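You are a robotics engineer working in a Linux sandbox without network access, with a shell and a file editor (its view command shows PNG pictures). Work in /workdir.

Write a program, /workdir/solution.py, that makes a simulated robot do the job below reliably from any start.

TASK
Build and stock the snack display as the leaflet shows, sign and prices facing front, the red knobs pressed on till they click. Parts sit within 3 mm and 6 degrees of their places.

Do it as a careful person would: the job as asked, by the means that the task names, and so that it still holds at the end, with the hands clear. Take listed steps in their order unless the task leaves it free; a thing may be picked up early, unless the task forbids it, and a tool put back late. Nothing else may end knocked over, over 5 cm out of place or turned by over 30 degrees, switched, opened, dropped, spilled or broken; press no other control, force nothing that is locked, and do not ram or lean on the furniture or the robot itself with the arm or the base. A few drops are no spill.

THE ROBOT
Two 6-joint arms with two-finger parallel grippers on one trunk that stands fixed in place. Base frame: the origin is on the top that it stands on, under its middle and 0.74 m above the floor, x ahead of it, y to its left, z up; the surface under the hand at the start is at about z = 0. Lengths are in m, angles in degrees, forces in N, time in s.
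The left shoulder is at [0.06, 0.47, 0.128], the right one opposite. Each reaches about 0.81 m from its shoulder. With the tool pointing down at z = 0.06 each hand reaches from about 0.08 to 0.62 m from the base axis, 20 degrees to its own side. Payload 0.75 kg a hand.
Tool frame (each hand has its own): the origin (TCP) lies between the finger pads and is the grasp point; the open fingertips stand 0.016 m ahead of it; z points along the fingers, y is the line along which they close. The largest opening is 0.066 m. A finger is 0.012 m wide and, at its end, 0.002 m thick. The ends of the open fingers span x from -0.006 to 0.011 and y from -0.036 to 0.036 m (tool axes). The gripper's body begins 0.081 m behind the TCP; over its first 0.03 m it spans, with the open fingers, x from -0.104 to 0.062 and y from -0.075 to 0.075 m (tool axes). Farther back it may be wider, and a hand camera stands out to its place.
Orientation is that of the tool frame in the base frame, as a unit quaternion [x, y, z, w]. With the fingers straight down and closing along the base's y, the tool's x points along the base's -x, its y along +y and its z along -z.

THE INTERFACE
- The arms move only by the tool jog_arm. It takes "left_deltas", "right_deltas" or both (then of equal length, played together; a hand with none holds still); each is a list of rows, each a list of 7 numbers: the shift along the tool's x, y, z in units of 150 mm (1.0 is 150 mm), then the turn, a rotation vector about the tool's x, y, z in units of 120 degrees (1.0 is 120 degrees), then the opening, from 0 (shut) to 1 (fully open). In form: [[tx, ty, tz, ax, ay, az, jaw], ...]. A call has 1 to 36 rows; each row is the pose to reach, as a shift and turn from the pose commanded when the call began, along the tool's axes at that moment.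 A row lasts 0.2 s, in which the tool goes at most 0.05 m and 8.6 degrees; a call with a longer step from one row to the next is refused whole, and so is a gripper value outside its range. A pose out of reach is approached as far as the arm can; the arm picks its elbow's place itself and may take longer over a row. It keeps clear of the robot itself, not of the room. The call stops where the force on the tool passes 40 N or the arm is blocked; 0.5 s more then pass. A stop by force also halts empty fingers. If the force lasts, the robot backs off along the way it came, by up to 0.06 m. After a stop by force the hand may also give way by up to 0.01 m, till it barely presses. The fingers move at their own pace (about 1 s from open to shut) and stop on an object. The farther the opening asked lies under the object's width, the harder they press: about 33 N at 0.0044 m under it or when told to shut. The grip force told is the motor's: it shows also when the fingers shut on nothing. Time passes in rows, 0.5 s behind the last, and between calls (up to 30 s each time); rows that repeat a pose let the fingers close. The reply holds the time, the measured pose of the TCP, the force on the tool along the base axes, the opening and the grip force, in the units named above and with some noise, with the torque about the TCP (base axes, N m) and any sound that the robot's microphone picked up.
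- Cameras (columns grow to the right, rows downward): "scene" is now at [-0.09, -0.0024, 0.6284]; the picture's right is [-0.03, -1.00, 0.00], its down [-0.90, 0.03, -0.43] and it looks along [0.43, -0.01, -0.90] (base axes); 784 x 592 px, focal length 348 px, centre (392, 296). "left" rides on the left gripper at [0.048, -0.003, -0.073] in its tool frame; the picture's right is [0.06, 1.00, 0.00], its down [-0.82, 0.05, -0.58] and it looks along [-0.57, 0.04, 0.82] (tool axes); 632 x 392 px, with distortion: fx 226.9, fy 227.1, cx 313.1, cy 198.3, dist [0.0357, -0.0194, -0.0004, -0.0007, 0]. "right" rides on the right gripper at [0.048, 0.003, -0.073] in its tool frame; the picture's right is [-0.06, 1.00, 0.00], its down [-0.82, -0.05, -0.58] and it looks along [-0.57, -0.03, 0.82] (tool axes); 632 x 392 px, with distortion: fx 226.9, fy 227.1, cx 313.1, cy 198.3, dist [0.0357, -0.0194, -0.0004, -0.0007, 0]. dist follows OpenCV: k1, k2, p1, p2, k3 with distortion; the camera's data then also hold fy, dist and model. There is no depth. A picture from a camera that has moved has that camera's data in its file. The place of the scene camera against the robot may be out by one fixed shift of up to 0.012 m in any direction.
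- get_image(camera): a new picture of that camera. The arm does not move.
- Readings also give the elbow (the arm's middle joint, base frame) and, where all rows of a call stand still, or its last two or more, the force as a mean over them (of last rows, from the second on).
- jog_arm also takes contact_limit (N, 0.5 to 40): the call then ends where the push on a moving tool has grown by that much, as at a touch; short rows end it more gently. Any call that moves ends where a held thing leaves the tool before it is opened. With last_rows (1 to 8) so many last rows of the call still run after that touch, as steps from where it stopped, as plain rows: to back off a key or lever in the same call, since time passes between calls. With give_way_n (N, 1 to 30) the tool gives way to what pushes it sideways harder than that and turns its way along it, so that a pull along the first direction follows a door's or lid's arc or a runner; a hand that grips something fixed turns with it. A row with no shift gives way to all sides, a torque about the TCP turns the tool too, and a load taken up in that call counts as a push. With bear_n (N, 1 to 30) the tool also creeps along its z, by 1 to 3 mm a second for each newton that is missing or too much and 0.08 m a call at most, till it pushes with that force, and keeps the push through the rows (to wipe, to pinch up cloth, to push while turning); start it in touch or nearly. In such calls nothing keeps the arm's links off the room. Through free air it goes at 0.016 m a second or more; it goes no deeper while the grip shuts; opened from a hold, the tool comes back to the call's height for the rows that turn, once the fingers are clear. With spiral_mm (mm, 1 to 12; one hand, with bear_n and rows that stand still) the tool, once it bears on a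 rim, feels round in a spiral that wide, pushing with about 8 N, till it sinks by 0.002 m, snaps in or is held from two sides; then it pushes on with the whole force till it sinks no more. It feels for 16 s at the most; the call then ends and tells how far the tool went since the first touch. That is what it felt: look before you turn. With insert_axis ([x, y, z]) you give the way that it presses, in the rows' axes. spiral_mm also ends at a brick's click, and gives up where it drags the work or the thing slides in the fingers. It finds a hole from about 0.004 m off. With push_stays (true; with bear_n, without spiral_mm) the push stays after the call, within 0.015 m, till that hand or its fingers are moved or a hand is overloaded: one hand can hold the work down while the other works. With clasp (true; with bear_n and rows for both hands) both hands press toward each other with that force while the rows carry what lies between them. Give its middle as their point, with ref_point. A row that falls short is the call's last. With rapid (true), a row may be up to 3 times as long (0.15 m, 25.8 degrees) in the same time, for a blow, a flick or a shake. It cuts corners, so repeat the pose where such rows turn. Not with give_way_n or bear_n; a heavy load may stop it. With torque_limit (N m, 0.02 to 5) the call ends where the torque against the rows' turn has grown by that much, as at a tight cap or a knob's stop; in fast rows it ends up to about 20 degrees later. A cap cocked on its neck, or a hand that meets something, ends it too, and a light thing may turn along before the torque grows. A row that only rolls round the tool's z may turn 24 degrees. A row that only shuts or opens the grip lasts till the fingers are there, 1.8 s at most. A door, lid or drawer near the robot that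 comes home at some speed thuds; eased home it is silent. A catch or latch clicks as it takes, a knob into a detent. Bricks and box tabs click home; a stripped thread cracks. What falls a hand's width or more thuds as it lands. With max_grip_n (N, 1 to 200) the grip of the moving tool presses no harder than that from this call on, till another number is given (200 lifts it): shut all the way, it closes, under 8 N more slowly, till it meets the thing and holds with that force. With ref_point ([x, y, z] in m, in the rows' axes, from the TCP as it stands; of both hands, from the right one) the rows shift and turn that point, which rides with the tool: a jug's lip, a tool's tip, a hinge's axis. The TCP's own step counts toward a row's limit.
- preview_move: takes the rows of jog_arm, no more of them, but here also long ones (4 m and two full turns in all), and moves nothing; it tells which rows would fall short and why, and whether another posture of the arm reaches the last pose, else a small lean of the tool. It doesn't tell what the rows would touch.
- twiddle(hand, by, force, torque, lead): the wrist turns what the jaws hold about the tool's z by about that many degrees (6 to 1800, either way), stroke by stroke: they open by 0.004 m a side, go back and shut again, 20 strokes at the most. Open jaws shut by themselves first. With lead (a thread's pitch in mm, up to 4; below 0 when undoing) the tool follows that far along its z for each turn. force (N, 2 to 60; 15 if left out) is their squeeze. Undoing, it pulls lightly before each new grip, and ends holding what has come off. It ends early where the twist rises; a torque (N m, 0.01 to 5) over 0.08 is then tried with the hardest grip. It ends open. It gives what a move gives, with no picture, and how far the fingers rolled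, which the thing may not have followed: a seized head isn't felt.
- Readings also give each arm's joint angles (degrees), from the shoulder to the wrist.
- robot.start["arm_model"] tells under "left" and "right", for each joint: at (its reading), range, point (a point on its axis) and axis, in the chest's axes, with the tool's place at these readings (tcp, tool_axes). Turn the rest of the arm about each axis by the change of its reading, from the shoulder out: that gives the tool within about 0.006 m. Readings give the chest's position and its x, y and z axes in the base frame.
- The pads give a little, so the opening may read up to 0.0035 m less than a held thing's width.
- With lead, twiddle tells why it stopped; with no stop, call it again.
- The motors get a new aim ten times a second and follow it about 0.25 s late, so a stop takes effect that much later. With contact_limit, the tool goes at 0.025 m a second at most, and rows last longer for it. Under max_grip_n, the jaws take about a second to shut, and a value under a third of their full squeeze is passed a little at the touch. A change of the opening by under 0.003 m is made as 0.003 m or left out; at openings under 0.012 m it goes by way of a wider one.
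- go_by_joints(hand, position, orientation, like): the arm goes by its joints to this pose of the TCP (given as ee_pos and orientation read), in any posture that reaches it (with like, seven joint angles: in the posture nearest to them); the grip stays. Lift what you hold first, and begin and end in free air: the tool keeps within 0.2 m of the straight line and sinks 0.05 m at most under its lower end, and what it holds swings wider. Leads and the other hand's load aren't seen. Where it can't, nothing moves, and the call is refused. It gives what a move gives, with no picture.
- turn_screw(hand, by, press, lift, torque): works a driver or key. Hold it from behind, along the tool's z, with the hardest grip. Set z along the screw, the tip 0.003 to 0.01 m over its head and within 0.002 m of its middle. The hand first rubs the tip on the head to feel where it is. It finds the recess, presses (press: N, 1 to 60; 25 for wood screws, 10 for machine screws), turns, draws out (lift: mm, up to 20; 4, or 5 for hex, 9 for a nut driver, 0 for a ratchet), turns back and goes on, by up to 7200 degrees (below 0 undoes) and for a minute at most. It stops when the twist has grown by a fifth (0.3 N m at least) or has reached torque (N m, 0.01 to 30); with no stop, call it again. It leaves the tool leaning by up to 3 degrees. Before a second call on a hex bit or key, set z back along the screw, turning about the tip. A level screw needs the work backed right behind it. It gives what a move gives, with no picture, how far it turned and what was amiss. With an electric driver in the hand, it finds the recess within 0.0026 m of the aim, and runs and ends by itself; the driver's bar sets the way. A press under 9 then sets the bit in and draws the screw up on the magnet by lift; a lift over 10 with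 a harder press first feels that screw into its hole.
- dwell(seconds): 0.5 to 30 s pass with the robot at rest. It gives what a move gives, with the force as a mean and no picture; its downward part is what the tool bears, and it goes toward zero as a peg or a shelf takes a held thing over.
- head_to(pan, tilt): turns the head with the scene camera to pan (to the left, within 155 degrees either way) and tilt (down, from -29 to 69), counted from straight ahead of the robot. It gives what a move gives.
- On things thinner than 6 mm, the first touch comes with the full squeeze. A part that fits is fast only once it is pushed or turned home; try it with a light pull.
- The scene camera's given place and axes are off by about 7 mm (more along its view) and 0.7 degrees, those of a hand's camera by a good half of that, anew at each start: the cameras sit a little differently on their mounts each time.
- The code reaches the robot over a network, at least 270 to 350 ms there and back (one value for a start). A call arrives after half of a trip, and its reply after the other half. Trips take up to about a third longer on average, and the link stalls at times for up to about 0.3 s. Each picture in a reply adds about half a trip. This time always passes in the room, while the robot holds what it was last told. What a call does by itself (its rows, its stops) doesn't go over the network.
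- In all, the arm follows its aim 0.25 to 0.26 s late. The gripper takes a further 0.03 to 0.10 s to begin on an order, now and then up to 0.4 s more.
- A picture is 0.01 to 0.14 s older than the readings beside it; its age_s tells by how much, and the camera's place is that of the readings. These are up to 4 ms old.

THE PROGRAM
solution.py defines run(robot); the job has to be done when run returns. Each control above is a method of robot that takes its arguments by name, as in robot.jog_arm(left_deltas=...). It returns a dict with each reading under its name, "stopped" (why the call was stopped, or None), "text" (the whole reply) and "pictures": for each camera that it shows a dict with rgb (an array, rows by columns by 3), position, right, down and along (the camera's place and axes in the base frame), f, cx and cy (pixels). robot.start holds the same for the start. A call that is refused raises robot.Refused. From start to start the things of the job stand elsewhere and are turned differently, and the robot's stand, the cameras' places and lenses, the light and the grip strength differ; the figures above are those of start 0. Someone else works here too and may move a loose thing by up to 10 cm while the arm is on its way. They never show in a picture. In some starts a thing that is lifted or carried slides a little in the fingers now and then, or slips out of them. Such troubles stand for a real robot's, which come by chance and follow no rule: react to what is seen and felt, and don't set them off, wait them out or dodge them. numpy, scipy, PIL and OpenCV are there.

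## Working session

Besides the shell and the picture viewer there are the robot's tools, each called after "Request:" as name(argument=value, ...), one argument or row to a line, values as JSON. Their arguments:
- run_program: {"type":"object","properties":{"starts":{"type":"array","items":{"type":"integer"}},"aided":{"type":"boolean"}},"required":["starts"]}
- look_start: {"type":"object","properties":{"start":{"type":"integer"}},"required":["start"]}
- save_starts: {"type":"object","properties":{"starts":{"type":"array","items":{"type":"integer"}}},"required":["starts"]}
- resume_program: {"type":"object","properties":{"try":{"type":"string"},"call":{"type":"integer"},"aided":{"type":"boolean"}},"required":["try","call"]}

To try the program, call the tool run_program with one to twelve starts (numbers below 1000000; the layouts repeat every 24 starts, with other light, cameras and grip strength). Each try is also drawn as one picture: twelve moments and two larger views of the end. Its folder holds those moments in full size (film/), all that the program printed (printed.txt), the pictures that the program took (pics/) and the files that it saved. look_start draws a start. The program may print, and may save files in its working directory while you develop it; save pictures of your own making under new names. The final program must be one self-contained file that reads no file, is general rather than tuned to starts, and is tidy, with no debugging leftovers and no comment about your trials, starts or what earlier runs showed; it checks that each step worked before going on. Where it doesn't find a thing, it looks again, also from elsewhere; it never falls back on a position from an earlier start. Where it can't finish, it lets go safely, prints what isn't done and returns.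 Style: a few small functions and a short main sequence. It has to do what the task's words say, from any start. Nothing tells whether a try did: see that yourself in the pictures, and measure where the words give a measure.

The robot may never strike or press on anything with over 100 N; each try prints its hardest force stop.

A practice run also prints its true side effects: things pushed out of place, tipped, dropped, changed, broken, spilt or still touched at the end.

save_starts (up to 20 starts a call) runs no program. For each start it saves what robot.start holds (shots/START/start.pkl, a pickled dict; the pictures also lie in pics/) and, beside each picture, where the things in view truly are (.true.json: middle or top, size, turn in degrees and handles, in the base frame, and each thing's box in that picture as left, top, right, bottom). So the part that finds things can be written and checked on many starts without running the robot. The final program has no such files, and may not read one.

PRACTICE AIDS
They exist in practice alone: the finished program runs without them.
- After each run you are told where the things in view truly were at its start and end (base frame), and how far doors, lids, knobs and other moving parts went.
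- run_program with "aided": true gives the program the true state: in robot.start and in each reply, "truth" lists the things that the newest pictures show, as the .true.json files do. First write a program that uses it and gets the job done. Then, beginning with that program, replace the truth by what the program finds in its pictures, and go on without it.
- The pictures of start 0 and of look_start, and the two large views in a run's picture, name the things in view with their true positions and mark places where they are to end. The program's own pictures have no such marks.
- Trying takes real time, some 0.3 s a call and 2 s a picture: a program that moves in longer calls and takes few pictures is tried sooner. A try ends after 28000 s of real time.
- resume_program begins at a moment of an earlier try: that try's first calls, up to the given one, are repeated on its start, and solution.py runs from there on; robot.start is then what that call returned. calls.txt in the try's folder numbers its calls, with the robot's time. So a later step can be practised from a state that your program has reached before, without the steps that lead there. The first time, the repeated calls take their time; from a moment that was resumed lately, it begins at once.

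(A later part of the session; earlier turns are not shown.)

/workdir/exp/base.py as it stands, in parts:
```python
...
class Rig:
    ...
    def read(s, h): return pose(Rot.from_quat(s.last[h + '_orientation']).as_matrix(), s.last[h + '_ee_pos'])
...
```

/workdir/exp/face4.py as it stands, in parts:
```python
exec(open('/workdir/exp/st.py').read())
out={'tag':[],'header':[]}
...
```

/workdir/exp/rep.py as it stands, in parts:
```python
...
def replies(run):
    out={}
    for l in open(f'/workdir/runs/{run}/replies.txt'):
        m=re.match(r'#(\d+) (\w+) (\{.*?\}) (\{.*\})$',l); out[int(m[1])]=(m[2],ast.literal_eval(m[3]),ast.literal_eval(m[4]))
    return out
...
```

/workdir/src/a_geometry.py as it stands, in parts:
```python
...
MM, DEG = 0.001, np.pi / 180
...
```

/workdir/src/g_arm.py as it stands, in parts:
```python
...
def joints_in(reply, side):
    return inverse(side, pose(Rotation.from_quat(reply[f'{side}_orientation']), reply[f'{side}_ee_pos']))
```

```bash
cd /workdir && cat src/g_arm.py dev/log.py dev/only.py; cat dev/ONLY
```

```text
# ---------------------------------------------------------------- moving an arm

GENTLE = 6


class Arm:
    """Drives one arm by its joint readings. Each joint trails its aim by some slack, so the aims lead by as much."""

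    SLACK = np.array([0.15, 0.9, 0.5, 0.3, 0.33, 0.15]) * DEG

    def __init__(self, robot, world, side):
        self.robot, self.world, self.side, self.tool = robot, world, side, world.tools[side]
        self.aim, self.jaw, self.reply = self.tool.q.copy(), 1.0, robot.start
        self.load, self.grip, self.least = None, None, 0.0

    def jog(self, aims, **options):
        """Plays the aims as rows; returns why the arm stopped short, if it did."""
        while len(aims):
            steps = step_of(inv(forward(self.side, self.aim)) @ forward(self.side, aims[:36]))
            count = np.argmax(np.r_[norm(steps[:, 3:]) > 160 * DEG, True])
            rows = np.c_[steps[:, :3] / 0.15, steps[:, 3:] / (120 * DEG), np.full(len(steps), self.jaw)][:count]
            self.reply = reply = self.robot.jog_arm(**{f'{self.side}_deltas': rows.tolist()}, **options)
            self.tool.move_to(joints_in(reply, self.side))
            self.world.widths[self.side] = reply[f'{self.side}_width']
            reason = reply['stopped'] or next((key for key in reply if 'out of reach' in key), None)
            self.aim, aims = self.tool.q.copy() if reason else aims[count - 1], aims[count:]
            self.feel_load()
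            if reason:
                return reason
        return None

    def rows_through(self, aims, pace):
        """Spreads the way through the aims over rows that are short enough."""
        rows = []
        for a, b in zip([self.aim] + aims, aims):
            shares = np.linspace(0, 1, 40)
            T = forward(self.side, a + np.outer(shares, b - a))
            steps = step_of(inv(T[:-1]) @ T[1:])
            walked = np.r_[0, np.cumsum(np.maximum(norm(steps[:, :3]) / 0.046, norm(steps[:, 3:]) / (8 * DEG)) + 1e-9)] / pace
            rows += list(a + np.outer(np.interp(np.linspace(0, walked[-1], 2 + int(walked[-1]))[1:], walked, shares), b - a))
        return np.array(rows)

    def follow(self, path, pace=1.0, ease=True, free=True, **options):
        """Takes the joints through the readings in path, and leaves them at ease or ready to go on the same way."""
        path = np.vstack([self.tool.q, *path])
        if not np.isfinite(path).all():
            raise Trouble(f'the {self.side} arm cannot reach that far')
        ways = (np.diff(path, axis=0) / (0.08 * DEG)).clip(-1, 1)
        aims = list(path + np.vstack([ways[:1], ways]) * self.SLACK)
        reason = self.jog(self.rows_through(aims + [aims[-1], path[-1]] * ease, pace), **options)
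        if free and not reason:
            self.aim = self.aim + 0.85 * abs(ways[-1]) * (self.tool.q - path[-1])
        return reason

    def must_follow(self, path, pace=1.0, ease=True):
        reason = self.follow(path, pace, ease)
        if reason:
            raise Trouble(f'the {self.side} arm was {reason}')

    def line(self, T, step=12 * MM, start=None):
        """The readings along the straight line to a true pose of the tool."""
        here = self.tool.pose() if start is None else start
        way = step_of(inv(here) @ T)
        count = 1 + int(max(norm(way[:3]) / step, norm(way[3:]) / (4 * DEG)))
        return [self.tool.reading_for(here @ motion(way * k / count)) for k in range(1, count + 1)]

    def approach(self, T, way, within, ease=True):
        """Comes in to a pose along a way, and does so anew while it misses sideways; every move scatters a little."""
        for tries in range(4):
            start = shift(*-way * (1 if tries == 0 else 8 * MM / norm(way))) @ T
            self.must_follow(self.line(start) + self.line(T, start=start), ease=ease)
            miss = self.tool.pose()[:3, 3] - T[:3, 3]
            if norm(np.cross(miss, unit(way))) < within * (1 + 0.2 * tries) and abs(miss @ unit(way)) < 2 * MM:
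                return

    def step(self, T, free):
        """One short move that leaves the joints ready to go on the same way."""
        return self.follow([self.tool.reading_for(T)], 0.5, ease=False, free=free)

    def press(self, force):
        """Bears straight down for a moment."""
        axis = -forward(self.side, self.aim)[:3, :3].T @ forward(self.side, self.tool.q)[:3, :3] @ self.tool.pose()[Z, :3]
        start, aim = self.tool.q, self.aim
        self.jog(np.array([aim] * 6), bear_n=force, insert_axis=axis.tolist())
        self.aim = aim + self.tool.q - start
        return self.reply

    def travel(self, T, floor=0.075):
        """Backs out of where it is, and goes round everything till it stands clear on the way in to a pose."""
        route, goal = Route(self.world, self.side, self.world.widths[self.side], self.load, floor), self.tool.reading_for(T)
        if not np.isfinite(goal).all():
            raise Trouble(f'the {self.side} arm cannot reach that far')
        offsets = [self.tool.offsets(q) for q in (self.tool.q, goal)]
        out, back = (route.way_out(q + offset, np.eye(3)[Z] if self.load else -forward(self.side, q + offset)[:3, Z])
                     for q, offset in zip((self.tool.q, goal), offsets))
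        self.must_follow([q - self.tool.offsets(q) for q in out[1:] + route.between(out[-1], back[-1])])

    def park(self, floor=0.075):
        T = shift(0.25, 0.45 * SIDES[self.side], 0.28) @ spin(Y, np.pi)
        if abs(inverse(self.side, T) - self.tool.q).max() > 10 * DEG:
            self.travel(T, floor)

    def rise(self):
        """Lifts the hand over the tallest part, before anything is known of the table."""
        q = self.tool.q.copy()
        while forward(self.side, q)[Z, 3] < 0.28:
            q[1] -= DEG
        self.must_follow([q])

    def fingers(self, width, **options):
        """Moves the fingers alone, and returns their opening."""
        self.jaw = width / OPENING
        self.jog(np.array([self.aim] * 2), **options)
        return self.world.widths[self.side]

    def take(self, part, move):
        """Shuts the fingers on a part, which rides on the hand from now on; the pads centre and square it."""
        self.grip = grip = move.grip
        width = self.fingers(0, max_grip_n=GENTLE if part.kind == 'bag' else 200)
        if not max(0.85 * grip.width - 2.5 * MM, 0.3 * MM) < width < grip.width + 3 * MM:
            part.doubted = True
            raise Trouble(f'the fingers shut on {width / MM:.0f} mm, which is not the {part}')
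        part.turn(move.pick_turn)
        part.attach(self.tool)
        part.loosen(np.diag(np.square([0.5 * MM, 4 * MM, 0.5 * MM, 3 * DEG, 1 * DEG, 4 * DEG])), self.tool.pose())
        A = adjoint(grip.pose)
        part.pin(self.tool, inv(grip.pose), A @ np.diag(np.square([9 * MM, 0.5 * MM, 9 * MM, 0.7 * DEG, 9 * DEG, 0.7 * DEG])) @ A.T)
        self.load, self.least = part, 0.5 * width

    def feel_load(self):
        if self.load and self.world.widths[self.side] < self.least:
            part, self.load = self.load, None
            part.attach(None)
            part.known, part.doubted = False, True
            raise Trouble(f'the {part} has slipped out of the fingers')

    def release(self, play):
        self.load = None
        self.fingers(opening_for(self.grip.width, play), max_grip_n=200)

    def settle(self):
        """After a mishap: makes sure of the load, or else opens the fingers."""
        if self.jaw == 0:
            with contextlib.suppress(Trouble):
                self.jog(np.array([self.aim] * 8))
            if not self.load:
                self.release(PICK_PLAY)

    def back_off(self):
        self.must_follow(self.line(self.tool.pose() @ shift(z=-self.grip.back)))


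def joints_in(reply, side):
    return inverse(side, pose(Rotation.from_quat(reply[f'{side}_orientation']), reply[f'{side}_ee_pos']))
# ---- development only
import os, pickle, sys, time, traceback, functools
np.set_printoptions(suppress=True, linewidth=200, precision=2)
DEV = dict(calls=0, t=0.0, shots=0, job=None)


class Pick(pickle.Pickler):
    def persistent_id(self, o):
        if isinstance(o, type) and globals().get(o.__name__) is o and o.__module__ == Job.__module__: return ('cls', o.__name__)
        if o is DEV.get('robot'): return ('robot', 0)
        if isinstance(o, Shape): return next(('shape', k) for k, s in SHAPES.items() if s is o)
        if isinstance(o, Fit): return ('none', 0)


class Unpick(pickle.Unpickler):
    def persistent_load(self, p):
        return {'cls': lambda: globals()[p[1]], 'robot': lambda: DEV.get('robot'), 'shape': lambda: SHAPES[p[1]], 'none': lambda: None}[p[0]]()


class Counted:
    def __init__(self, robot): self.__dict__.update(robot=robot, start=robot.start, Refused=robot.Refused)

    def __getattr__(self, name):
        def call(**k):
            r = getattr(self.robot, name)(**k); DEV['calls'] += 1; DEV['t'] = r.get('time', DEV['t'])
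            if name == 'get_image': DEV['raw'] = r['pictures'][k['camera']]
            if name not in ('get_image', 'preview_move'):
                with open('replies.txt', 'a') as f: f.write('#%d %s %s %s\n' % (DEV['calls'], name, {a: (len(b) if 'deltas' in a else b) for a, b in k.items()}, {a: b for a, b in r.items() if a not in ('text', 'pictures', 'truth')}))
                extra = {a: b for a, b in r.items() if b and a not in ('text', 'pictures', 'truth', 'time') and not a.startswith(('left_', 'right_', 'chest', 'head', 'left joints', 'right joints'))}
                if extra: say('   reply', str(extra)[:150])
            return r
        return call


def say(*a):
    with open('log.txt', 'a') as f: print('%4d %6.1f' % (DEV['calls'], DEV['t']), *a, file=f)


def six(T): x = step_of(T); return np.r_[x[:3] / MM, x[3:] / DEG].round(1)


def gripname(m):
    G = m.grip.pose; p = (G @ shift(x=2 * MM))[:3, 3] / MM
    return '%s w%d@%d,%d lean%d cost%.1f%s' % (m.side, m.grip.width / MM + .5, round(p[0]), round(p[2]), round(np.arctan2(G[2, 0], -G[2, 2]) / DEG), m.cost, '' if m.spot is None else ' to %s' % m.spot[:2, 3])


def wrap(cls, name, before=None, after=None):
    if not hasattr(cls, name): return
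    f = getattr(cls, name)

    @functools.wraps(f)
    def g(*a, **k):
        if before: before(*a, **k)
        try: r = f(*a, **k)
        except Trouble as t:
            if not getattr(t, 'said', 0): t.said = 1; say('TROUBLE in', name, ':', t)
            raise
        if after: after(r, *a, **k)
        return r
    setattr(cls, name, g)


def tracked(verdicts, w, p, subjects=()):
    DEV['shots'] += 1; k = 2 if p.camera.parent else 1
    im = cv2.resize(np.clip(p.rgb[:, :, ::-1], 0, 255).astype('u1'), None, fx=k, fy=k, interpolation=cv2.INTER_CUBIC)
    for a in w.known():
        for u in Outline(p, a.shape, inv(p.camera.pose()) @ a.pose(), w.screens(p, a)).pixels:
            cv2.circle(im, tuple(np.round((u + .5) * k - .5).astype(int)), 0, {True: (255, 255, 0) if a.colour != 'white' else (255, 0, 0), False: (0, 0, 255), None: (255, 0, 255)}[verdicts.get(a)], -1)
    cv2.imwrite('o%04d.jpg' % DEV['calls'], im)
    fits = DEV.pop('fits', {})
    say('   look', *['%s:%s' % (str(a).replace(' ', '_'), 'unseen' if a not in verdicts else '%s(e%.2f p%.2f s%.0f n%d d%.1f/%.1f)' % ('ok' if verdicts[a] else 'NO', fits[a].edges, fits[a].paint, fits[a].surprise, fits[a].count, norm(fits[a].step[:3]) / MM, norm(fits[a].step[3:]) / DEG)) for a in w.parts if (a in subjects and p.camera.parent) or verdicts.get(a) is False])


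def before_track(w, p, subjects=()):
    if os.path.exists('/workdir/dev/KEEP'):
        foot, w.leaflet_foot = w.leaflet_foot, None
        Pick(open('w%04d.pkl' % DEV['calls'], 'wb')).dump((w, {k: v for k, v in DEV.get('raw', {}).items() if k != 'rgb'}, p.camera, list(subjects))); w.leaflet_foot = foot


def keep_state(job, seat):
    say('=====', seat.name)
    Pick(open('state%04d.pkl' % DEV['calls'], 'wb')).dump(job)


wrap(World, 'track', before_track, tracked)
wrap(World, 'fit', None, lambda r, w, p, a, *_: DEV.setdefault('fits', {}).__setitem__(a, r))
wrap(World, 'print_vote', None, lambda r, w, p, a: r and say('   vote', a, round(r, 2)))
wrap(Job, 'install', keep_state)
def things(j): say('   missing:', *[str(p) for p in j.world.parts if not p.known], '| loose:', *['%s%s' % (str(p).replace(' ', '_'), (p.middle() / MM).round().astype(int).tolist()) for p in j.world.loose()])
def probed(i, *h): say('   probed', six(motion(i.where())).tolist(), 'F', i.arm.reply[i.arm.side + '_contact_force'], *h)
def fwrap(name, after):
    f = globals()[name]
    def g(*a, **k):
        r = f(*a, **k); after(r, *a, **k); return r
    globals()[name] = g
wrap(Job, 'begin', None, lambda r, j: (things(j), [say('   faults', s, (a.tool.offsets(a.tool.q) / DEG).round(1)) for s, a in j.arms.items()]))
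wrap(Job, 'recover', lambda j: say('recover'))
wrap(Job, 'search', lambda j, p: say('search', p))
wrap(Job, 'glance', lambda j: say('glance'))
fwrap('detect', lambda r, w, p, a, *_: DEV['calls'] > 7 and say('   detect', a, r, (a.middle() / MM).round(), 'up', a.pose()[2, :3].round(1)))
fwrap('sits', lambda r, p, home: say('   sits', six(inv(home) @ p.pose()), r))
wrap(Job, 'pick', lambda j, a, p, m: say('pick', p, (p.middle() / MM).round(), gripname(m)), lambda r, j, a, p, m: say('   in hand', six(m.grip.pose @ p.local)))
wrap(Job, 'set_down', lambda *a: say('set down'))
wrap(Job, 'leave', lambda j, a, s: say('leave; in hand', six(a.grip.pose @ a.load.local)))
wrap(Insertion, 'run', lambda i: (DEV.update(ins=i), say('insert', six(i.way[1]))))
wrap(Insertion, 'line_up', None, lambda r, i, *_: probed(i, 'lined up', r))
wrap(Insertion, 'roll_in', lambda i: DEV.update(roll=[]), lambda r, i: (say('   roll', *DEV.pop('roll')), probed(i, 'rolled', r)))
wrap(Arm, 'step', None, lambda r, a, *_, **k: 'roll' in DEV and DEV['roll'].append(str(six(motion(DEV['ins'].where()))[:3].tolist()).replace(' ', '')))
wrap(Insertion, 'sink', None, lambda r, i: probed(i, 'sunk', r))
wrap(Arm, 'press', None, lambda r, a, f: probed(DEV['ins'], 'pressed', f))
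wrap(Arm, 'fingers', lambda a, *_, **k: DEV.update(T0=a.tool.pose()), lambda r, a, w, **k: say('   grip %.1f -> %.1f' % (w / MM, r / MM), a.reply[a.side + '_finger_force'], 'tool moved', ((a.tool.pose() - DEV['T0'])[:3, 3] / MM).round(1)))
wrap(Arm, 'approach', lambda *a, **k: DEV.update(c0=DEV['calls']), lambda r, a, T, *w, **k: say('   approached', six(inv(T) @ a.tool.pose()), 'in', DEV['calls'] - DEV['c0']))
for n in ('travel', 'must_follow'): wrap(Arm, n)
final_run = run


def run(robot):
    DEV['robot'] = robot = Counted(robot); t0 = time.process_time()
    for f in ('log.txt', 'replies.txt'): open(f, 'w')
    try:
        resume = open('/workdir/dev/RESUME').read().split() if os.path.exists('/workdir/dev/RESUME') else None
        if resume:
            DEV['calls'] = int(resume[1]); job = Unpick(open('/workdir/runs/%s/state%04d.pkl' % (resume[0], DEV['calls']), 'rb')).load()
            job.build()
        else: final_run(robot)
    except Trouble as t: print('TROUBLE', t)
    except Exception: say(traceback.format_exc()); print(traceback.format_exc()[-300:])
    say('end; cpu %.0f' % (time.process_time() - t0))
ONLY = dict(line.strip().split(':') for line in open('/workdir/dev/ONLY')) if os.path.exists('/workdir/dev/ONLY') else {}
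def only_build(self):
    kinds = ONLY.get(os.getcwd().split('start')[-1], ONLY.get('*', '')).split()
    for seat in self.seats:
        if not seat.part and (any(k in seat.name for k in kinds) or not kinds):
            self.persist(self.install, seat, tries=3)
    self.survey()
Job.build = only_build
0:mast header knob
3:mast header knob
7:mast header knob
*:lower tag
```

```bash
cd /workdir && ls runs | tail -8; awk '$1>=122 && $1<=146' runs/019_start2/log.txt | cut -c1-220; echo ------; awk '($1>=144 && $1<=152) || ($1>=170 && $1<=174)' runs/019_start6/log.txt | cut -c1-220
```

```text
018_start0
018_start9
019_start0
019_start2
019_start3
019_start6
019_start7
019_start9
 126  255.4    vote pink tag 1.24
 126  255.4    vote blue tag 1.22
 126  255.4    look plinth:ok(e0.81 p0.90 s1 n281 d0.6/0.1) shelf:ok(e0.82 p1.00 s0 n209 d0.2/0.1) blue_bag:ok(e0.46 p0.98 s2 n185 d1.2/0.9)
 126  255.4    roll [-2.5,-2.8,9.2] [-0.2,-1.4,4.3] [2.3,1.2,0.4] [1.7,1.6,-2.9] [0.3,-0.0,-7.7]
 126  255.4    probed [-1.6, 0.8, -9.3, 1.3, -0.2, -0.2] F [4.5, 4.7, -0.2] rolled True
 127  258.2    probed [0.8, -0.9, -14.3, 0.3, -0.4, 0.1] F [-3.8, -3.2, -1.2] sunk True
 127  258.2 leave; in hand [ 0.4 -0.1 -8.6 -1.5 -0.4 -0.4]
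 128  260.5    grip 64.0 -> 64.0 0.1 tool moved [-0.1 -0.1 -0.1]
 130  262.6    vote pink tag 0.97
 130  262.6    vote blue tag 1.09
 130  262.6    look plinth:ok(e0.83 p0.90 s1 n283 d0.4/0.1) green_bag:NO(e0.40 p0.82 s0 n223 d0.1/0.0) blue_bag:ok(e0.51 p0.63 s13 n200 d3.0/5.2)
 130  262.6    sits [-0.2  3.2  1.3  5.1 -0.5  0.1] False
 132  265.7    vote pink tag 0.47
 132  265.7    vote blue tag 0.87
 132  265.7    look plinth:ok(e0.81 p0.81 s0 n264 d0.3/0.0) blue_bag:ok(e0.60 p0.75 s1 n202 d3.6/1.5)
 132  265.7    sits [ 0.3  3.  -2.1  3.9 -1.4 -0. ] False
 134  272.5    vote header 0.11
 134  272.5    look plinth:ok(e0.89 p0.92 s1 n264 d0.6/0.2) blue_bag:ok(e0.78 p0.82 s4 n150 d3.7/5.1)
 134  272.5    sits [-0.5 -0.  -3.2 -1.1  0.4  0.2] False
 134  272.5 TROUBLE in leave : the blue bag does not sit in its place
 134  272.5 recover
 134  272.5 glance
 135  272.5    look
 136  278.3 glance
 137  278.3    look
 137  278.3 ===== lower blue bag
 137  278.3 glance
 138  278.3    look
 138  278.3 pick blue bag [ 326. -102.   66.] right w3@0,87 lean0 cost2.1
 139  283.2    grip 17.3 -> 17.5 0.1 tool moved [ 0.  -0.5  0. ]
 142  289.9    look blue_bag:NO(e0.35 p0.67 s14 n237 d6.6/1.9)
 142  289.9 TROUBLE in pick : the blue bag is not where it was
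 142  289.9 recover
 142  289.9 glance
 143  289.9    look
 145  299.4 glance
 146  299.4    look
 146  299.4 search blue bag
------
 144  296.2    approached [-1.  -0.4 -0.3  0.   0.  -0.3] in 1
 145  297.6    grip 0.0 -> 34.9 33.4 tool moved [ 0.3 -0.4  0.1]
 147  299.8    look pink_tag:ok(e0.84 p0.59 s2 n92 d1.4/0.3)
 147  299.8    in hand [-0.2 -1.7 -0.8 -0.2  0.1 -0.1]
 147  299.8 insert [-3.8 -3.8  5.7 -4.5  2.1  0. ]
 150  310.6    look plinth:NO(e0.39 p0.94 s8 n471 d1.0/0.2) pink_tag:ok(e0.81 p1.00 s1 n92 d0.7/0.4)
 150  310.6 TROUBLE in run : the place for the pink tag is not where it was
 150  310.6 recover
 151  314.3 glance
 152  314.3    look
 171  351.5    vote blue tag 0.47
 171  351.5    look pink_tag:ok(e0.85 p0.78 s1 n90 d1.0/0.3)
 171  351.5    in hand [-0.1 -1.1 -0.4 -0.2  0.   0.2]
 171  351.5 insert [-3.8 -3.8  5.7 -4.5  2.1  0. ]
 173  359.5    look plinth:NO(e0.39 p0.95 s15 n467 d1.8/0.5) pink_tag:ok(e0.81 p1.00 s5 n94 d1.4/1.3)
 173  359.5 TROUBLE in run : the place for the pink tag is not where it was
 173  359.5 recover
 174  363.4 glance
```

```bash
cd /workdir && cat exp/sheet.py exp/st.py; python exp/sheet.py 019_start2 126 130 132 134 && cp v/a.jpg v/b.jpg && python exp/sheet.py 019_start6 150 173
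```

```text
"""python exp/sheet.py DIR n1 n2 ... -> v/a.jpg (overlays side by side)"""
import sys,cv2,numpy as np,glob
d=sys.argv[1]; d=d if d.startswith('/') else '/workdir/runs/'+d
ims=[]
for n in sys.argv[2:]:
    im=cv2.imread(f'{d}/o{int(n):04d}.jpg'); k=len(sys.argv)-2
    w=1264 if k==1 else 800 if k<=4 else 632
    im=cv2.resize(im,(w,int(w*392/632) if k>1 else int(w*im.shape[0]/im.shape[1])),interpolation=cv2.INTER_AREA); cv2.putText(im,n,(5,20),0,.7,(255,255,255),2); ims.append(im)
c=1 if len(ims)==1 else 2 if len(ims)<=4 else 3
while len(ims)%c: ims.append(ims[0]*0)
cv2.imwrite('/workdir/v/a.jpg',np.vstack([np.hstack(ims[i:i+c]) for i in range(0,len(ims),c)]))
exec(open('/workdir/exp/lib.py').read())
exec(open('/workdir/dev/log.py').read().split('class Counted')[0])
def state(d,n): return Unpick(open((d if d.startswith('/') else '/workdir/runs/'+d)+'/state%04d.pkl'%n,'rb')).load()
def six(T): x = step_of(T); return np.r_[x[:3] / MM, x[3:] / DEG].round(1)
def why(w,part,place,rise=LIFT,play=PICK_PLAY,n=6):
    room=Room.of(w,[part]); out=[]
    for side in SIDES:
        for g in GRIPS[part.kind]:
            T=place@ALIKE[part.kind]@g.pose
            S=np.stack([T,T@shift(z=-g.back),shift(z=rise)@T],1); q=readings(w,side,S)
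            over=np.nan_to_num(np.maximum(JOINT_LOW-q,q-JOINT_HIGH),nan=9).max(1)/DEG
            for k in range(len(T)):
                if over[k].max()<25:
                    a,b=arm_gaps(room,side,inverse(side,S[k]),opening_for(g.width,play)); G=g.pose
                    out.append((max(over[k].max(),3-a.min()/MM,-b.min()/MM*2),side,round(g.width/MM),(G[[0,2],3]/MM).round(),round(np.arctan2(G[2,0],-G[2,2])/DEG),'over',over[k].round(),'palm',(a/MM).round(),'tips',(b/MM).round(1)))
    for o in sorted(out,key=lambda o:o[0])[:n]: print(*o[1:])
def shot(d,n):
    d=d if d.startswith('/') else '/workdir/runs/'+d
    w,data,cam,subj=Unpick(open(d+'/w%04d.pkl'%n,'rb')).load(); k=sorted(glob.glob(d+'/w*.pkl')).index(d+'/w%04d.pkl'%n)
    F=[f for f in sorted(glob.glob(d+'/pics/*.png')) if '/000_' not in f]
    return w,Picture(dict(data,rgb=cv2.imread(F[k])[:,:,::-1].copy()),cam),subj
```

View /workdir/v/b.jpg

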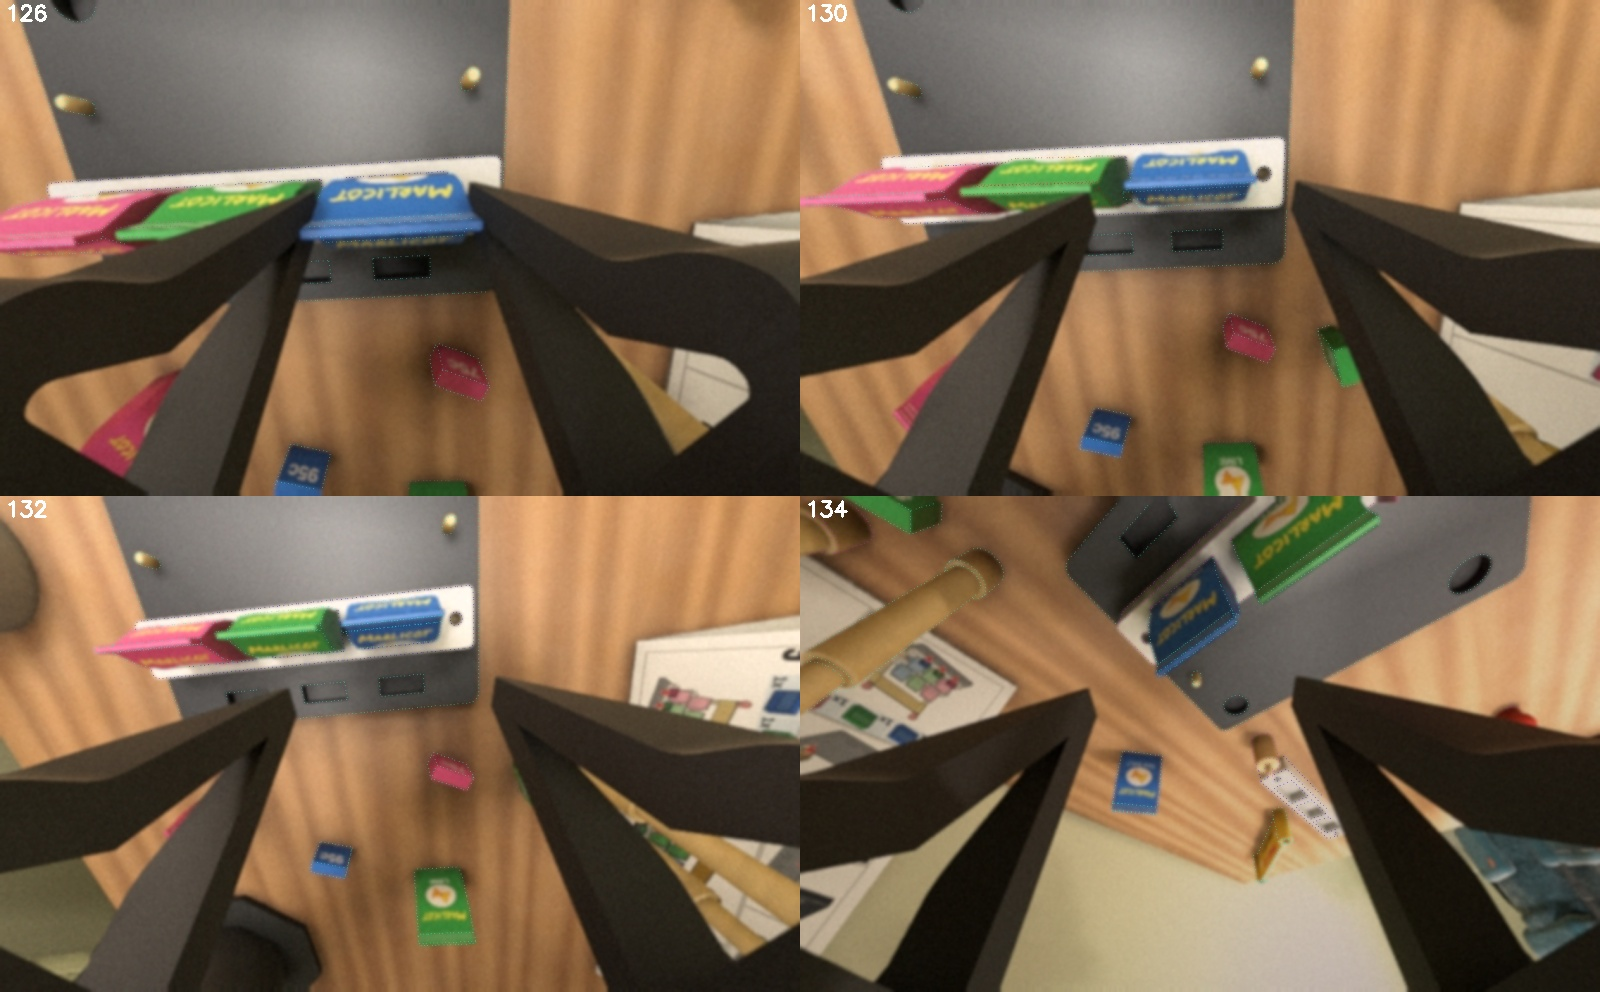

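View /workdir/v/a.jpg

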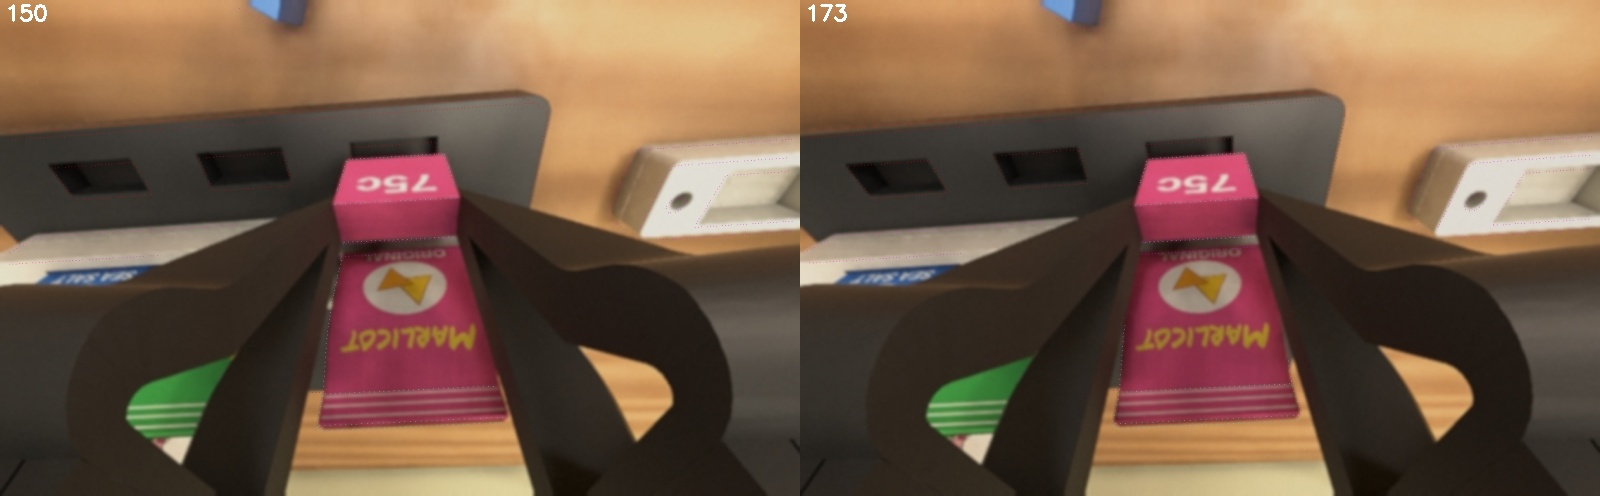

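```bash
cd /workdir && grep -n "insert" -A2 runs/019_start3/log.txt | head -12 | cut -c1-150; python exp/sheet.py 019_start6 150; cp v/a.jpg v/b.jpg; grep "look.*header" runs/019_start3/log.txt | head -5 | cut -c1-120
```

```text
29:  33   94.3 insert [-3.7  0.   8.3  0.  18.   0. ]
30-  36  107.1    look plinth:ok(e0.86 p0.91 s1 n69 d1.6/0.3) mast:ok(e0.74 p0.27 s2 n201 d0.9/0.3)
31-  37  110.3    probed [-4.3, 0.2, 13.7, -0.2, 18.0, -0.2] F [-4.5, -6.7, 0.6] lined up False
--
115: 121  245.7 insert [-3.7  0.   8.3  0.  18.   0. ]
116- 124  257.4    vote header 0.66
117- 124  257.4    look plinth:ok(e0.69 p0.86 s5 n32 d1.7/0.1) mast:NO(e0.33 p0.31 s10 n169 d3.9/1.9)
--
149: 152  309.0 insert [  0.   -3.7   8.3 -18.    0.    0. ]
150- 154  314.4    look plinth:ok(e0.70 p0.75 s0 n150 d0.6/0.1) shelf:NO(e0.04 p0.00 s0 n125 d0.1/0.0) mast:ok(e0.71 p0.33 s0 n171 d0.2/0.1)
151- 155  318.0    probed [-0.3, -3.7, 9.5, -18.2, -0.6, -0.1] F [6.1, 3.6, -0.5] lined up True
--
 176  354.4    look header:ok(e0.88 p0.57 s21 n272 d5.3/0.7)
 178  357.5    look header:ok(e0.75 p0.53 s4 n315 d0.8/0.3)
 182  364.7    look header:ok(e0.70 p0.55 s2 n300 d0.5/1.0)
 184  370.8    look plinth:ok(e0.88 p0.73 s3 n289 d2.6/0.4) header:ok(e0.63 p0.32 s1 n302 d0.4/0.3) mast:unseen mast:ok(
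 187  375.7    look plinth:ok(e0.88 p0.67 s0 n281 d0.2/0.1) header:ok(e0.63 p0.31 s0 n300 d0.5/0.4) mast:unseen mast:ok(
```

View /workdir/v/b.jpg

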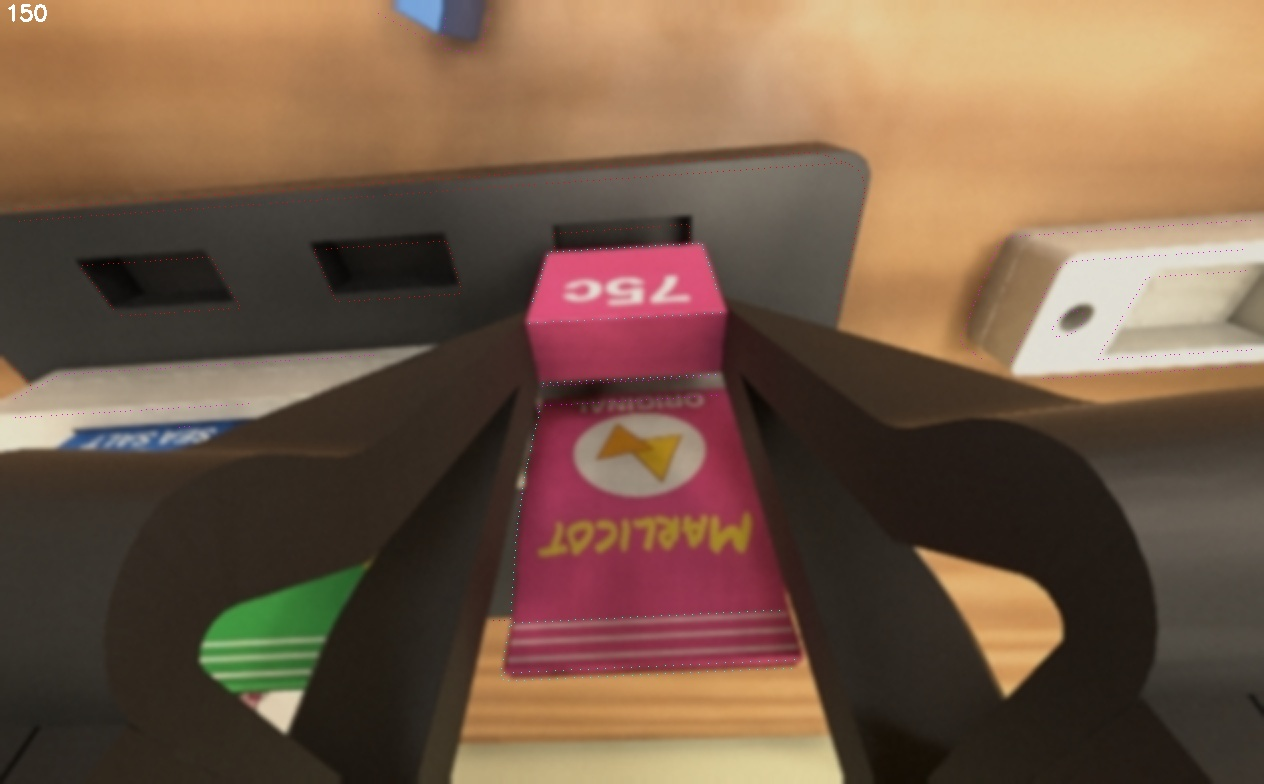

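```bash
cd /workdir && ls runs/019_start6/w*.pkl 2>/dev/null | wc -l; awk '$1>=26 && $1<=62' runs/019_start3/log.txt | grep -v vote | cut -c6-170; echo; awk '$1>=121 && $1<=140' runs/019_start3/log.txt | grep -v vote | cut -c6-170
```

```text
0
  82.5    look shelf:NO(e0.31 p0.28 s1 n94 d0.8/0.1) mast:ok(e0.69 p0.40 s6 n179 d3.5/0.6)
  86.8    look shelf:NO(e0.09 p0.00 s0 n85 d0.1/0.0) mast:ok(e0.80 p0.35 s3 n217 d0.9/0.3)
  90.5    approached [ 0.1  0.5  0.1 -0.1 -0.4 -0. ] in 1
  92.2    grip 0.0 -> 14.1 32.7 tool moved [-0.1  0.1 -0. ]
  94.3    look shelf:NO(e0.40 p0.33 s1 n113 d0.6/0.0) shelf:NO(e0.03 p0.00 s0 n116 d0.1/0.0) mast:ok(e0.75 p0.49 s9 n207 d2.9/0.2)
  94.3    in hand [ 2.1  0.3 -0.8 -0.   0.2 -0. ]
  94.3 insert [-3.7  0.   8.3  0.  18.   0. ]
 107.1    look plinth:ok(e0.86 p0.91 s1 n69 d1.6/0.3) mast:ok(e0.74 p0.27 s2 n201 d0.9/0.3)
 110.3    probed [-4.3, 0.2, 13.7, -0.2, 18.0, -0.2] F [-4.5, -6.7, 0.6] lined up False
 112.2    look plinth:ok(e0.93 p0.85 s0 n40 d0.3/0.0) mast:ok(e0.74 p0.06 s0 n202 d0.2/0.1)
 112.2    probed [-7.9, -1.2, 8.9, -0.1, 18.1, 0.2] F [-4.3, -6.7, 0.0] lined up False
 115.0    look plinth:ok(e0.89 p0.77 s0 n35 d0.2/0.0) mast:ok(e0.74 p0.14 s0 n202 d0.1/0.0)
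 115.0    probed [-5.1, -0.6, 5.5, -0.4, 17.5, -0.3] F [-2.8, -5.6, -0.5] lined up False
 117.9    look plinth:ok(e0.86 p0.65 s0 n44 d0.1/0.1) mast:ok(e0.73 p0.14 s0 n202 d0.1/0.0)
 117.9    probed [-7.7, 0.8, 10.3, 0.1, 18.1, -0.2] F [-4.1, -5.5, -0.9] lined up False
 126.0    look plinth:ok(e0.90 p0.92 s1 n21 d0.7/0.0) mast:ok(e0.82 p0.07 s1 n193 d0.5/0.1)
 126.0    roll [-3.9,0.9,9.1] [-1.0,-0.0,2.0] [-0.0,-2.2,-1.1] [1.6,0.9,-4.3] [1.2,1.6,-3.7]
 126.0    probed [-1.6, 2.2, -2.1, 0.4, -0.1, -0.3] F [-2.5, -8.4, 2.5] rolled False
 130.3    look plinth:ok(e0.90 p0.80 s0 n32 d0.3/0.0) mast:ok(e0.74 p0.06 s0 n202 d0.3/0.1)
 130.3    probed [-5.0, -2.0, 3.3, -0.4, 17.5, 0.3] F [-2.5, -4.7, -0.7] lined up False
 133.1    look plinth:ok(e0.87 p0.67 s0 n40 d0.3/0.1) mast:ok(e0.74 p0.11 s0 n204 d0.1/0.0)
 133.1    probed [-7.7, 1.1, 11.0, -0.1, 18.5, -0.4] F [-2.6, -5.1, -0.6] lined up False
 135.9    look plinth:ok(e0.92 p0.79 s0 n38 d0.2/0.2) mast:ok(e0.72 p0.07 s0 n204 d0.1/0.0)
 135.9    probed [-6.1, -0.1, 8.1, 0.1, 17.6, 0.0] F [-3.5, -5.7, -0.3] lined up False
 138.1    roll [-4.8,-0.7,12.4]
 138.1    probed [-4.8, -0.7, 12.4, -0.2, 15.5, -0.1] F [-3.7, -6.5, 0.3] rolled False
 140.0    look plinth:ok(e0.91 p0.78 s0 n36 d0.3/0.0) mast:ok(e0.75 p0.07 s0 n204 d0.1/0.0)
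 140.0    probed [-5.7, 0.3, 5.8, 0.0, 17.7, 0.0] F [-3.5, -5.2, -0.8] lined up False
 142.8    look plinth:ok(e0.88 p0.68 s0 n39 d0.3/0.1) mast:ok(e0.75 p0.12 s0 n205 d0.1/0.0)
 142.8    probed [-6.5, 0.7, 8.1, 0.1, 17.7, -0.2] F [-2.5, -5.7, -0.3] lined up False
 145.5    look plinth:ok(e0.93 p0.80 s0 n41 d0.1/0.0) mast:ok(e0.75 p0.06 s0 n205 d0.0/0.0)
 145.5    probed [-7.3, -1.2, 7.7, -0.5, 18.1, -0.2] F [-2.1, -5.0, -0.6] lined up False

 245.7    look mast:ok(e0.74 p0.27 s1 n182 d1.0/0.4)
 245.7    in hand [ 0.9  0.8  0.6  0.3 -0.4  0. ]
 245.7 insert [-3.7  0.   8.3  0.  18.   0. ]
 257.4    look plinth:ok(e0.69 p0.86 s5 n32 d1.7/0.1) mast:NO(e0.33 p0.31 s10 n169 d3.9/1.9)
 260.9    probed [-5.4, -1.1, 8.9, -0.7, 18.6, -0.3] F [3.5, -6.4, -0.3] lined up True
 262.5    look plinth:unseen mast:ok(e0.71 p0.24 s0 n137 d0.1/0.0)
 262.5    probed [-3.2, -2.1, 7.4, -0.0, 17.8, 0.0] F [4.5, -7.2, -2.1] lined up False
 265.4    look plinth:unseen mast:ok(e0.71 p0.21 s0 n137 d0.1/0.0)
 265.4    probed [-4.8, -2.4, 8.1, 0.2, 18.2, 0.2] F [2.8, -7.2, -0.8] lined up False
 268.4    look plinth:unseen mast:ok(e0.71 p0.21 s0 n136 d0.0/0.0)
 268.4    probed [-2.3, -2.3, 8.3, -0.1, 17.7, -0.1] F [3.6, -5.2, -0.1] lined up False
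 275.9    look plinth:unseen mast:ok(e0.72 p0.10 s0 n131 d0.3/0.2)
 275.9    roll [-2.0,-0.0,3.4] [-0.8,0.9,1.6] [0.8,0.9,-1.0] [0.7,0.7,-3.6] [0.0,0.3,-7.6]
 275.9    probed [-0.1, -0.5, -8.3, 0.4, -0.1, -0.4] F [3.5, -4.7, -0.2] rolled True
 278.4    probed [0.7, 1.7, -7.8, 0.3, -0.8, 0.2] F [-3.7, 4.3, -0.8] sunk True
 278.4 leave; in hand [-8.7 -0.9  0.2 -0.5  4.9 -0. ]
 279.9    grip 34.0 -> 34.5 0.1 tool moved [ 0.4 -0.   0.4]
```

```bash
cd /workdir && ls runs/019_start3 | grep -v "^o0\|^state" ; sed -n 38,39p runs/019_start3/calls.txt | cut -c1-300; python - <<'P'
import re
for l in open('/workdir/runs/019_start3/replies.txt'):
    n=int(l.split()[0][1:])
    if 35<=n<=75:
        d=eval(l[l.index('} {')+2:]); print(n,l.split('}')[0][-6:],d['left_joint angles'],d['right_joint angles'][0], d['left_ee_pos'])
P
grep "pick" runs/019_start3/log.txt | head -4
```

```text
calls.txt
film
film.png
log.txt
pics
printed.txt
replies.txt
solution.py
38 112.2 s jog_arm
39 112.5 s get_image
35 s': 22 [5.2, -31.5, 0.0, 108.1, 0.2, 101.7, 7.4] 60.8 [0.2509, 0.452, 0.2848]
37 as': 6 [5.2, -31.6, 0.0, 108.1, 0.2, 101.7, 7.4] 61.2 [0.2508, 0.452, 0.2848]
38 as': 4 [5.2, -31.6, 0.0, 108.1, 0.2, 101.7, 7.4] 61.2 [0.2508, 0.452, 0.2848]
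40 as': 4 [5.2, -31.6, 0.0, 108.1, 0.2, 101.7, 7.4] 61.2 [0.2508, 0.452, 0.2848]
42 as': 4 [5.2, -31.6, 0.0, 108.1, 0.2, 101.7, 7.4] 61.2 [0.2508, 0.452, 0.2848]
44 as': 2 [5.2, -31.6, 0.0, 108.1, 0.2, 101.7, 7.4] 61.4 [0.2508, 0.452, 0.2848]
45 as': 3 [5.2, -31.6, 0.0, 108.1, 0.2, 101.7, 7.4] 61.8 [0.2508, 0.452, 0.2848]
46 as': 2 [5.2, -31.6, 0.0, 108.1, 0.2, 101.7, 7.4] 62.2 [0.2508, 0.452, 0.2848]
47 as': 2 [5.2, -31.6, 0.0, 108.1, 0.2, 101.7, 7.4] 62.4 [0.2508, 0.452, 0.2848]
48 as': 3 [5.2, -31.6, 0.0, 108.1, 0.2, 101.7, 7.4] 62.9 [0.2508, 0.452, 0.2848]
50 s': 11 [5.2, -31.6, 0.0, 108.1, 0.2, 101.7, 7.4] 61.2 [0.2508, 0.452, 0.2848]
52 as': 4 [5.2, -31.6, 0.0, 108.1, 0.2, 101.7, 7.4] 61.2 [0.2508, 0.452, 0.2849]
54 as': 4 [5.2, -31.6, 0.0, 108.1, 0.2, 101.7, 7.4] 61.3 [0.2508, 0.452, 0.2849]
56 as': 2 [5.2, -31.6, 0.0, 108.1, 0.2, 101.7, 7.4] 61.6 [0.2508, 0.452, 0.2849]
57 as': 5 [5.2, -31.6, 0.0, 108.1, 0.2, 101.7, 7.4] 61.3 [0.2508, 0.452, 0.2849]
59 as': 4 [5.2, -31.6, 0.0, 108.1, 0.2, 101.7, 7.4] 61.3 [0.2508, 0.452, 0.2849]
61 as': 4 [5.2, -31.6, 0.0, 108.1, 0.2, 101.7, 7.4] 61.3 [0.2508, 0.452, 0.2849]
63 as': 2 [5.2, -31.6, 0.0, 108.1, 0.2, 101.7, 7.4] 61.6 [0.2508, 0.452, 0.2849]
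64 as': 5 [5.2, -31.6, 0.0, 108.1, 0.2, 101.7, 7.3] 61.2 [0.2508, 0.452, 0.2849]
66 as': 4 [5.2, -31.6, 0.0, 108.1, 0.2, 101.7, 7.3] 61.3 [0.2508, 0.452, 0.2849]
68 as': 4 [5.2, -31.6, 0.0, 108.1, 0.2, 101.7, 7.3] 61.3 [0.2508, 0.452, 0.2849]
70 as': 2 [5.2, -31.6, 0.0, 108.1, 0.2, 101.7, 7.3] 61.6 [0.2508, 0.452, 0.2849]
71 as': 5 [5.2, -31.6, 0.0, 108.1, 0.2, 101.7, 7.3] 61.1 [0.2508, 0.452, 0.2849]
73 as': 4 [5.2, -31.6, 0.0, 108.1, 0.2, 101.7, 7.3] 61.2 [0.2508, 0.452, 0.2849]
75 as': 4 [5.2, -31.6, 0.0, 108.1, 0.2, 101.7, 7.3] 61.2 [0.2508, 0.452, 0.2849]
  22   66.2 pick mast [ 413. -195.  104.] right w18@0,130 lean70 cost1.1
 113  231.4 pick mast [ 76.  33. 104.] left w18@0,130 lean50 cost0.2
 144  293.1 pick mast [ 490. -162.  104.] right w18@0,130 lean50 cost0.2
 173  347.9 pick header [586. 374.  27.] left w6@-35,40 lean30 cost1.9
```

```bash
cd /workdir && cat > exp/t8.py <<'P'
exec(open('/workdir/exp/st.py').read())
for l in open('/workdir/runs/019_start3/replies.txt'):
    n=int(l.split()[0][1:])
    if 35<=n<=75:
        d=eval(l[l.index('} {')+2:]); q=joints_in(d,'right'); print(n,l.split('}')[0][-3:],(q/DEG).round(2), (np.array(d['right_ee_pos'])*1000).round(1))
P
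OMP_NUM_THREADS=1 python exp/t8.py
```

```text
35  22 [  60.83   40.69   68.01 -120.59   24.91  -42.43] [469.6 115.2 202.7]
37 : 6 [  61.16   44.78   67.74 -124.37   26.82  -37.64] [470.2 120.6 162.5]
38 : 4 [  61.21   45.24   68.32 -126.94   27.49  -35.27] [468.9 121.  156.7]
40 : 4 [  61.23   45.28   68.33 -125.32   27.17  -36.9 ] [469.  120.3 153.5]
42 : 4 [  61.22   45.36   68.   -126.26   27.58  -36.03] [469.8 121.  157.2]
44 : 2 [  61.4    45.91   64.76 -117.25   25.07  -47.41] [471.2 126.9 160.1]
45 : 3 [  61.87   47.43   60.74 -103.69   24.16  -63.17] [472.3 132.6 154.8]
46 : 2 [ 62.23  48.84  56.67 -91.06  24.07 -77.67] [472.5 138.5 152.7]
47 : 2 [ 62.44  51.12  51.35 -79.17  25.62 -92.17] [476.  143.7 150.1]
48 : 3 [  62.9    54.94   41.99  -63.93   29.67 -110.9 ] [478.4 152.7 150.9]
50  11 [  61.2    45.33   69.07 -127.74   27.57  -34.34] [467.8 119.9 150.7]
52 : 4 [  61.23   45.25   68.4  -127.09   28.06  -34.7 ] [469.5 120.1 157.4]
54 : 4 [  61.32   45.24   68.66 -127.24   27.93  -35.32] [468.  120.5 155.3]
56 : 2 [  61.63   45.65   65.04 -117.5    25.76  -46.25] [469.7 126.6 162.7]
57 : 5 [  61.29   45.67   68.3  -126.99   27.97  -35.3 ] [469.  121.  152.7]
59 : 4 [  61.37   45.71   67.79 -126.22   27.9   -36.27] [469.1 122.1 155.1]
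61 : 4 [  61.28   45.55   68.2  -126.93   27.64  -34.91] [468.7 121.6 154.1]
63 : 2 [  61.64   45.79   64.91 -117.87   25.93  -46.77] [470.  126.9 162.8]
64 : 5 [  61.23   45.65   67.9  -127.     27.5   -34.87] [469.2 122.3 155. ]
66 : 4 [  61.28   45.62   68.2  -127.19   27.91  -34.98] [469.  121.4 154.2]
68 : 4 [  61.3    45.73   67.8  -126.82   27.98  -35.57] [469.6 122.  155.8]
70 : 2 [  61.64   45.74   64.72 -116.99   25.6   -47.22] [469.9 127.3 163.3]
71 : 5 [  61.08   45.66   68.43 -127.86   27.78  -34.18] [470.2 120.3 152.3]
73 : 4 [  61.24   45.7    67.63 -127.     27.9   -35.48] [470.2 122.2 157.5]
75 : 4 [  61.21   45.72   68.28 -127.83   28.02  -34.49] [469.4 121.2 153.4]
```

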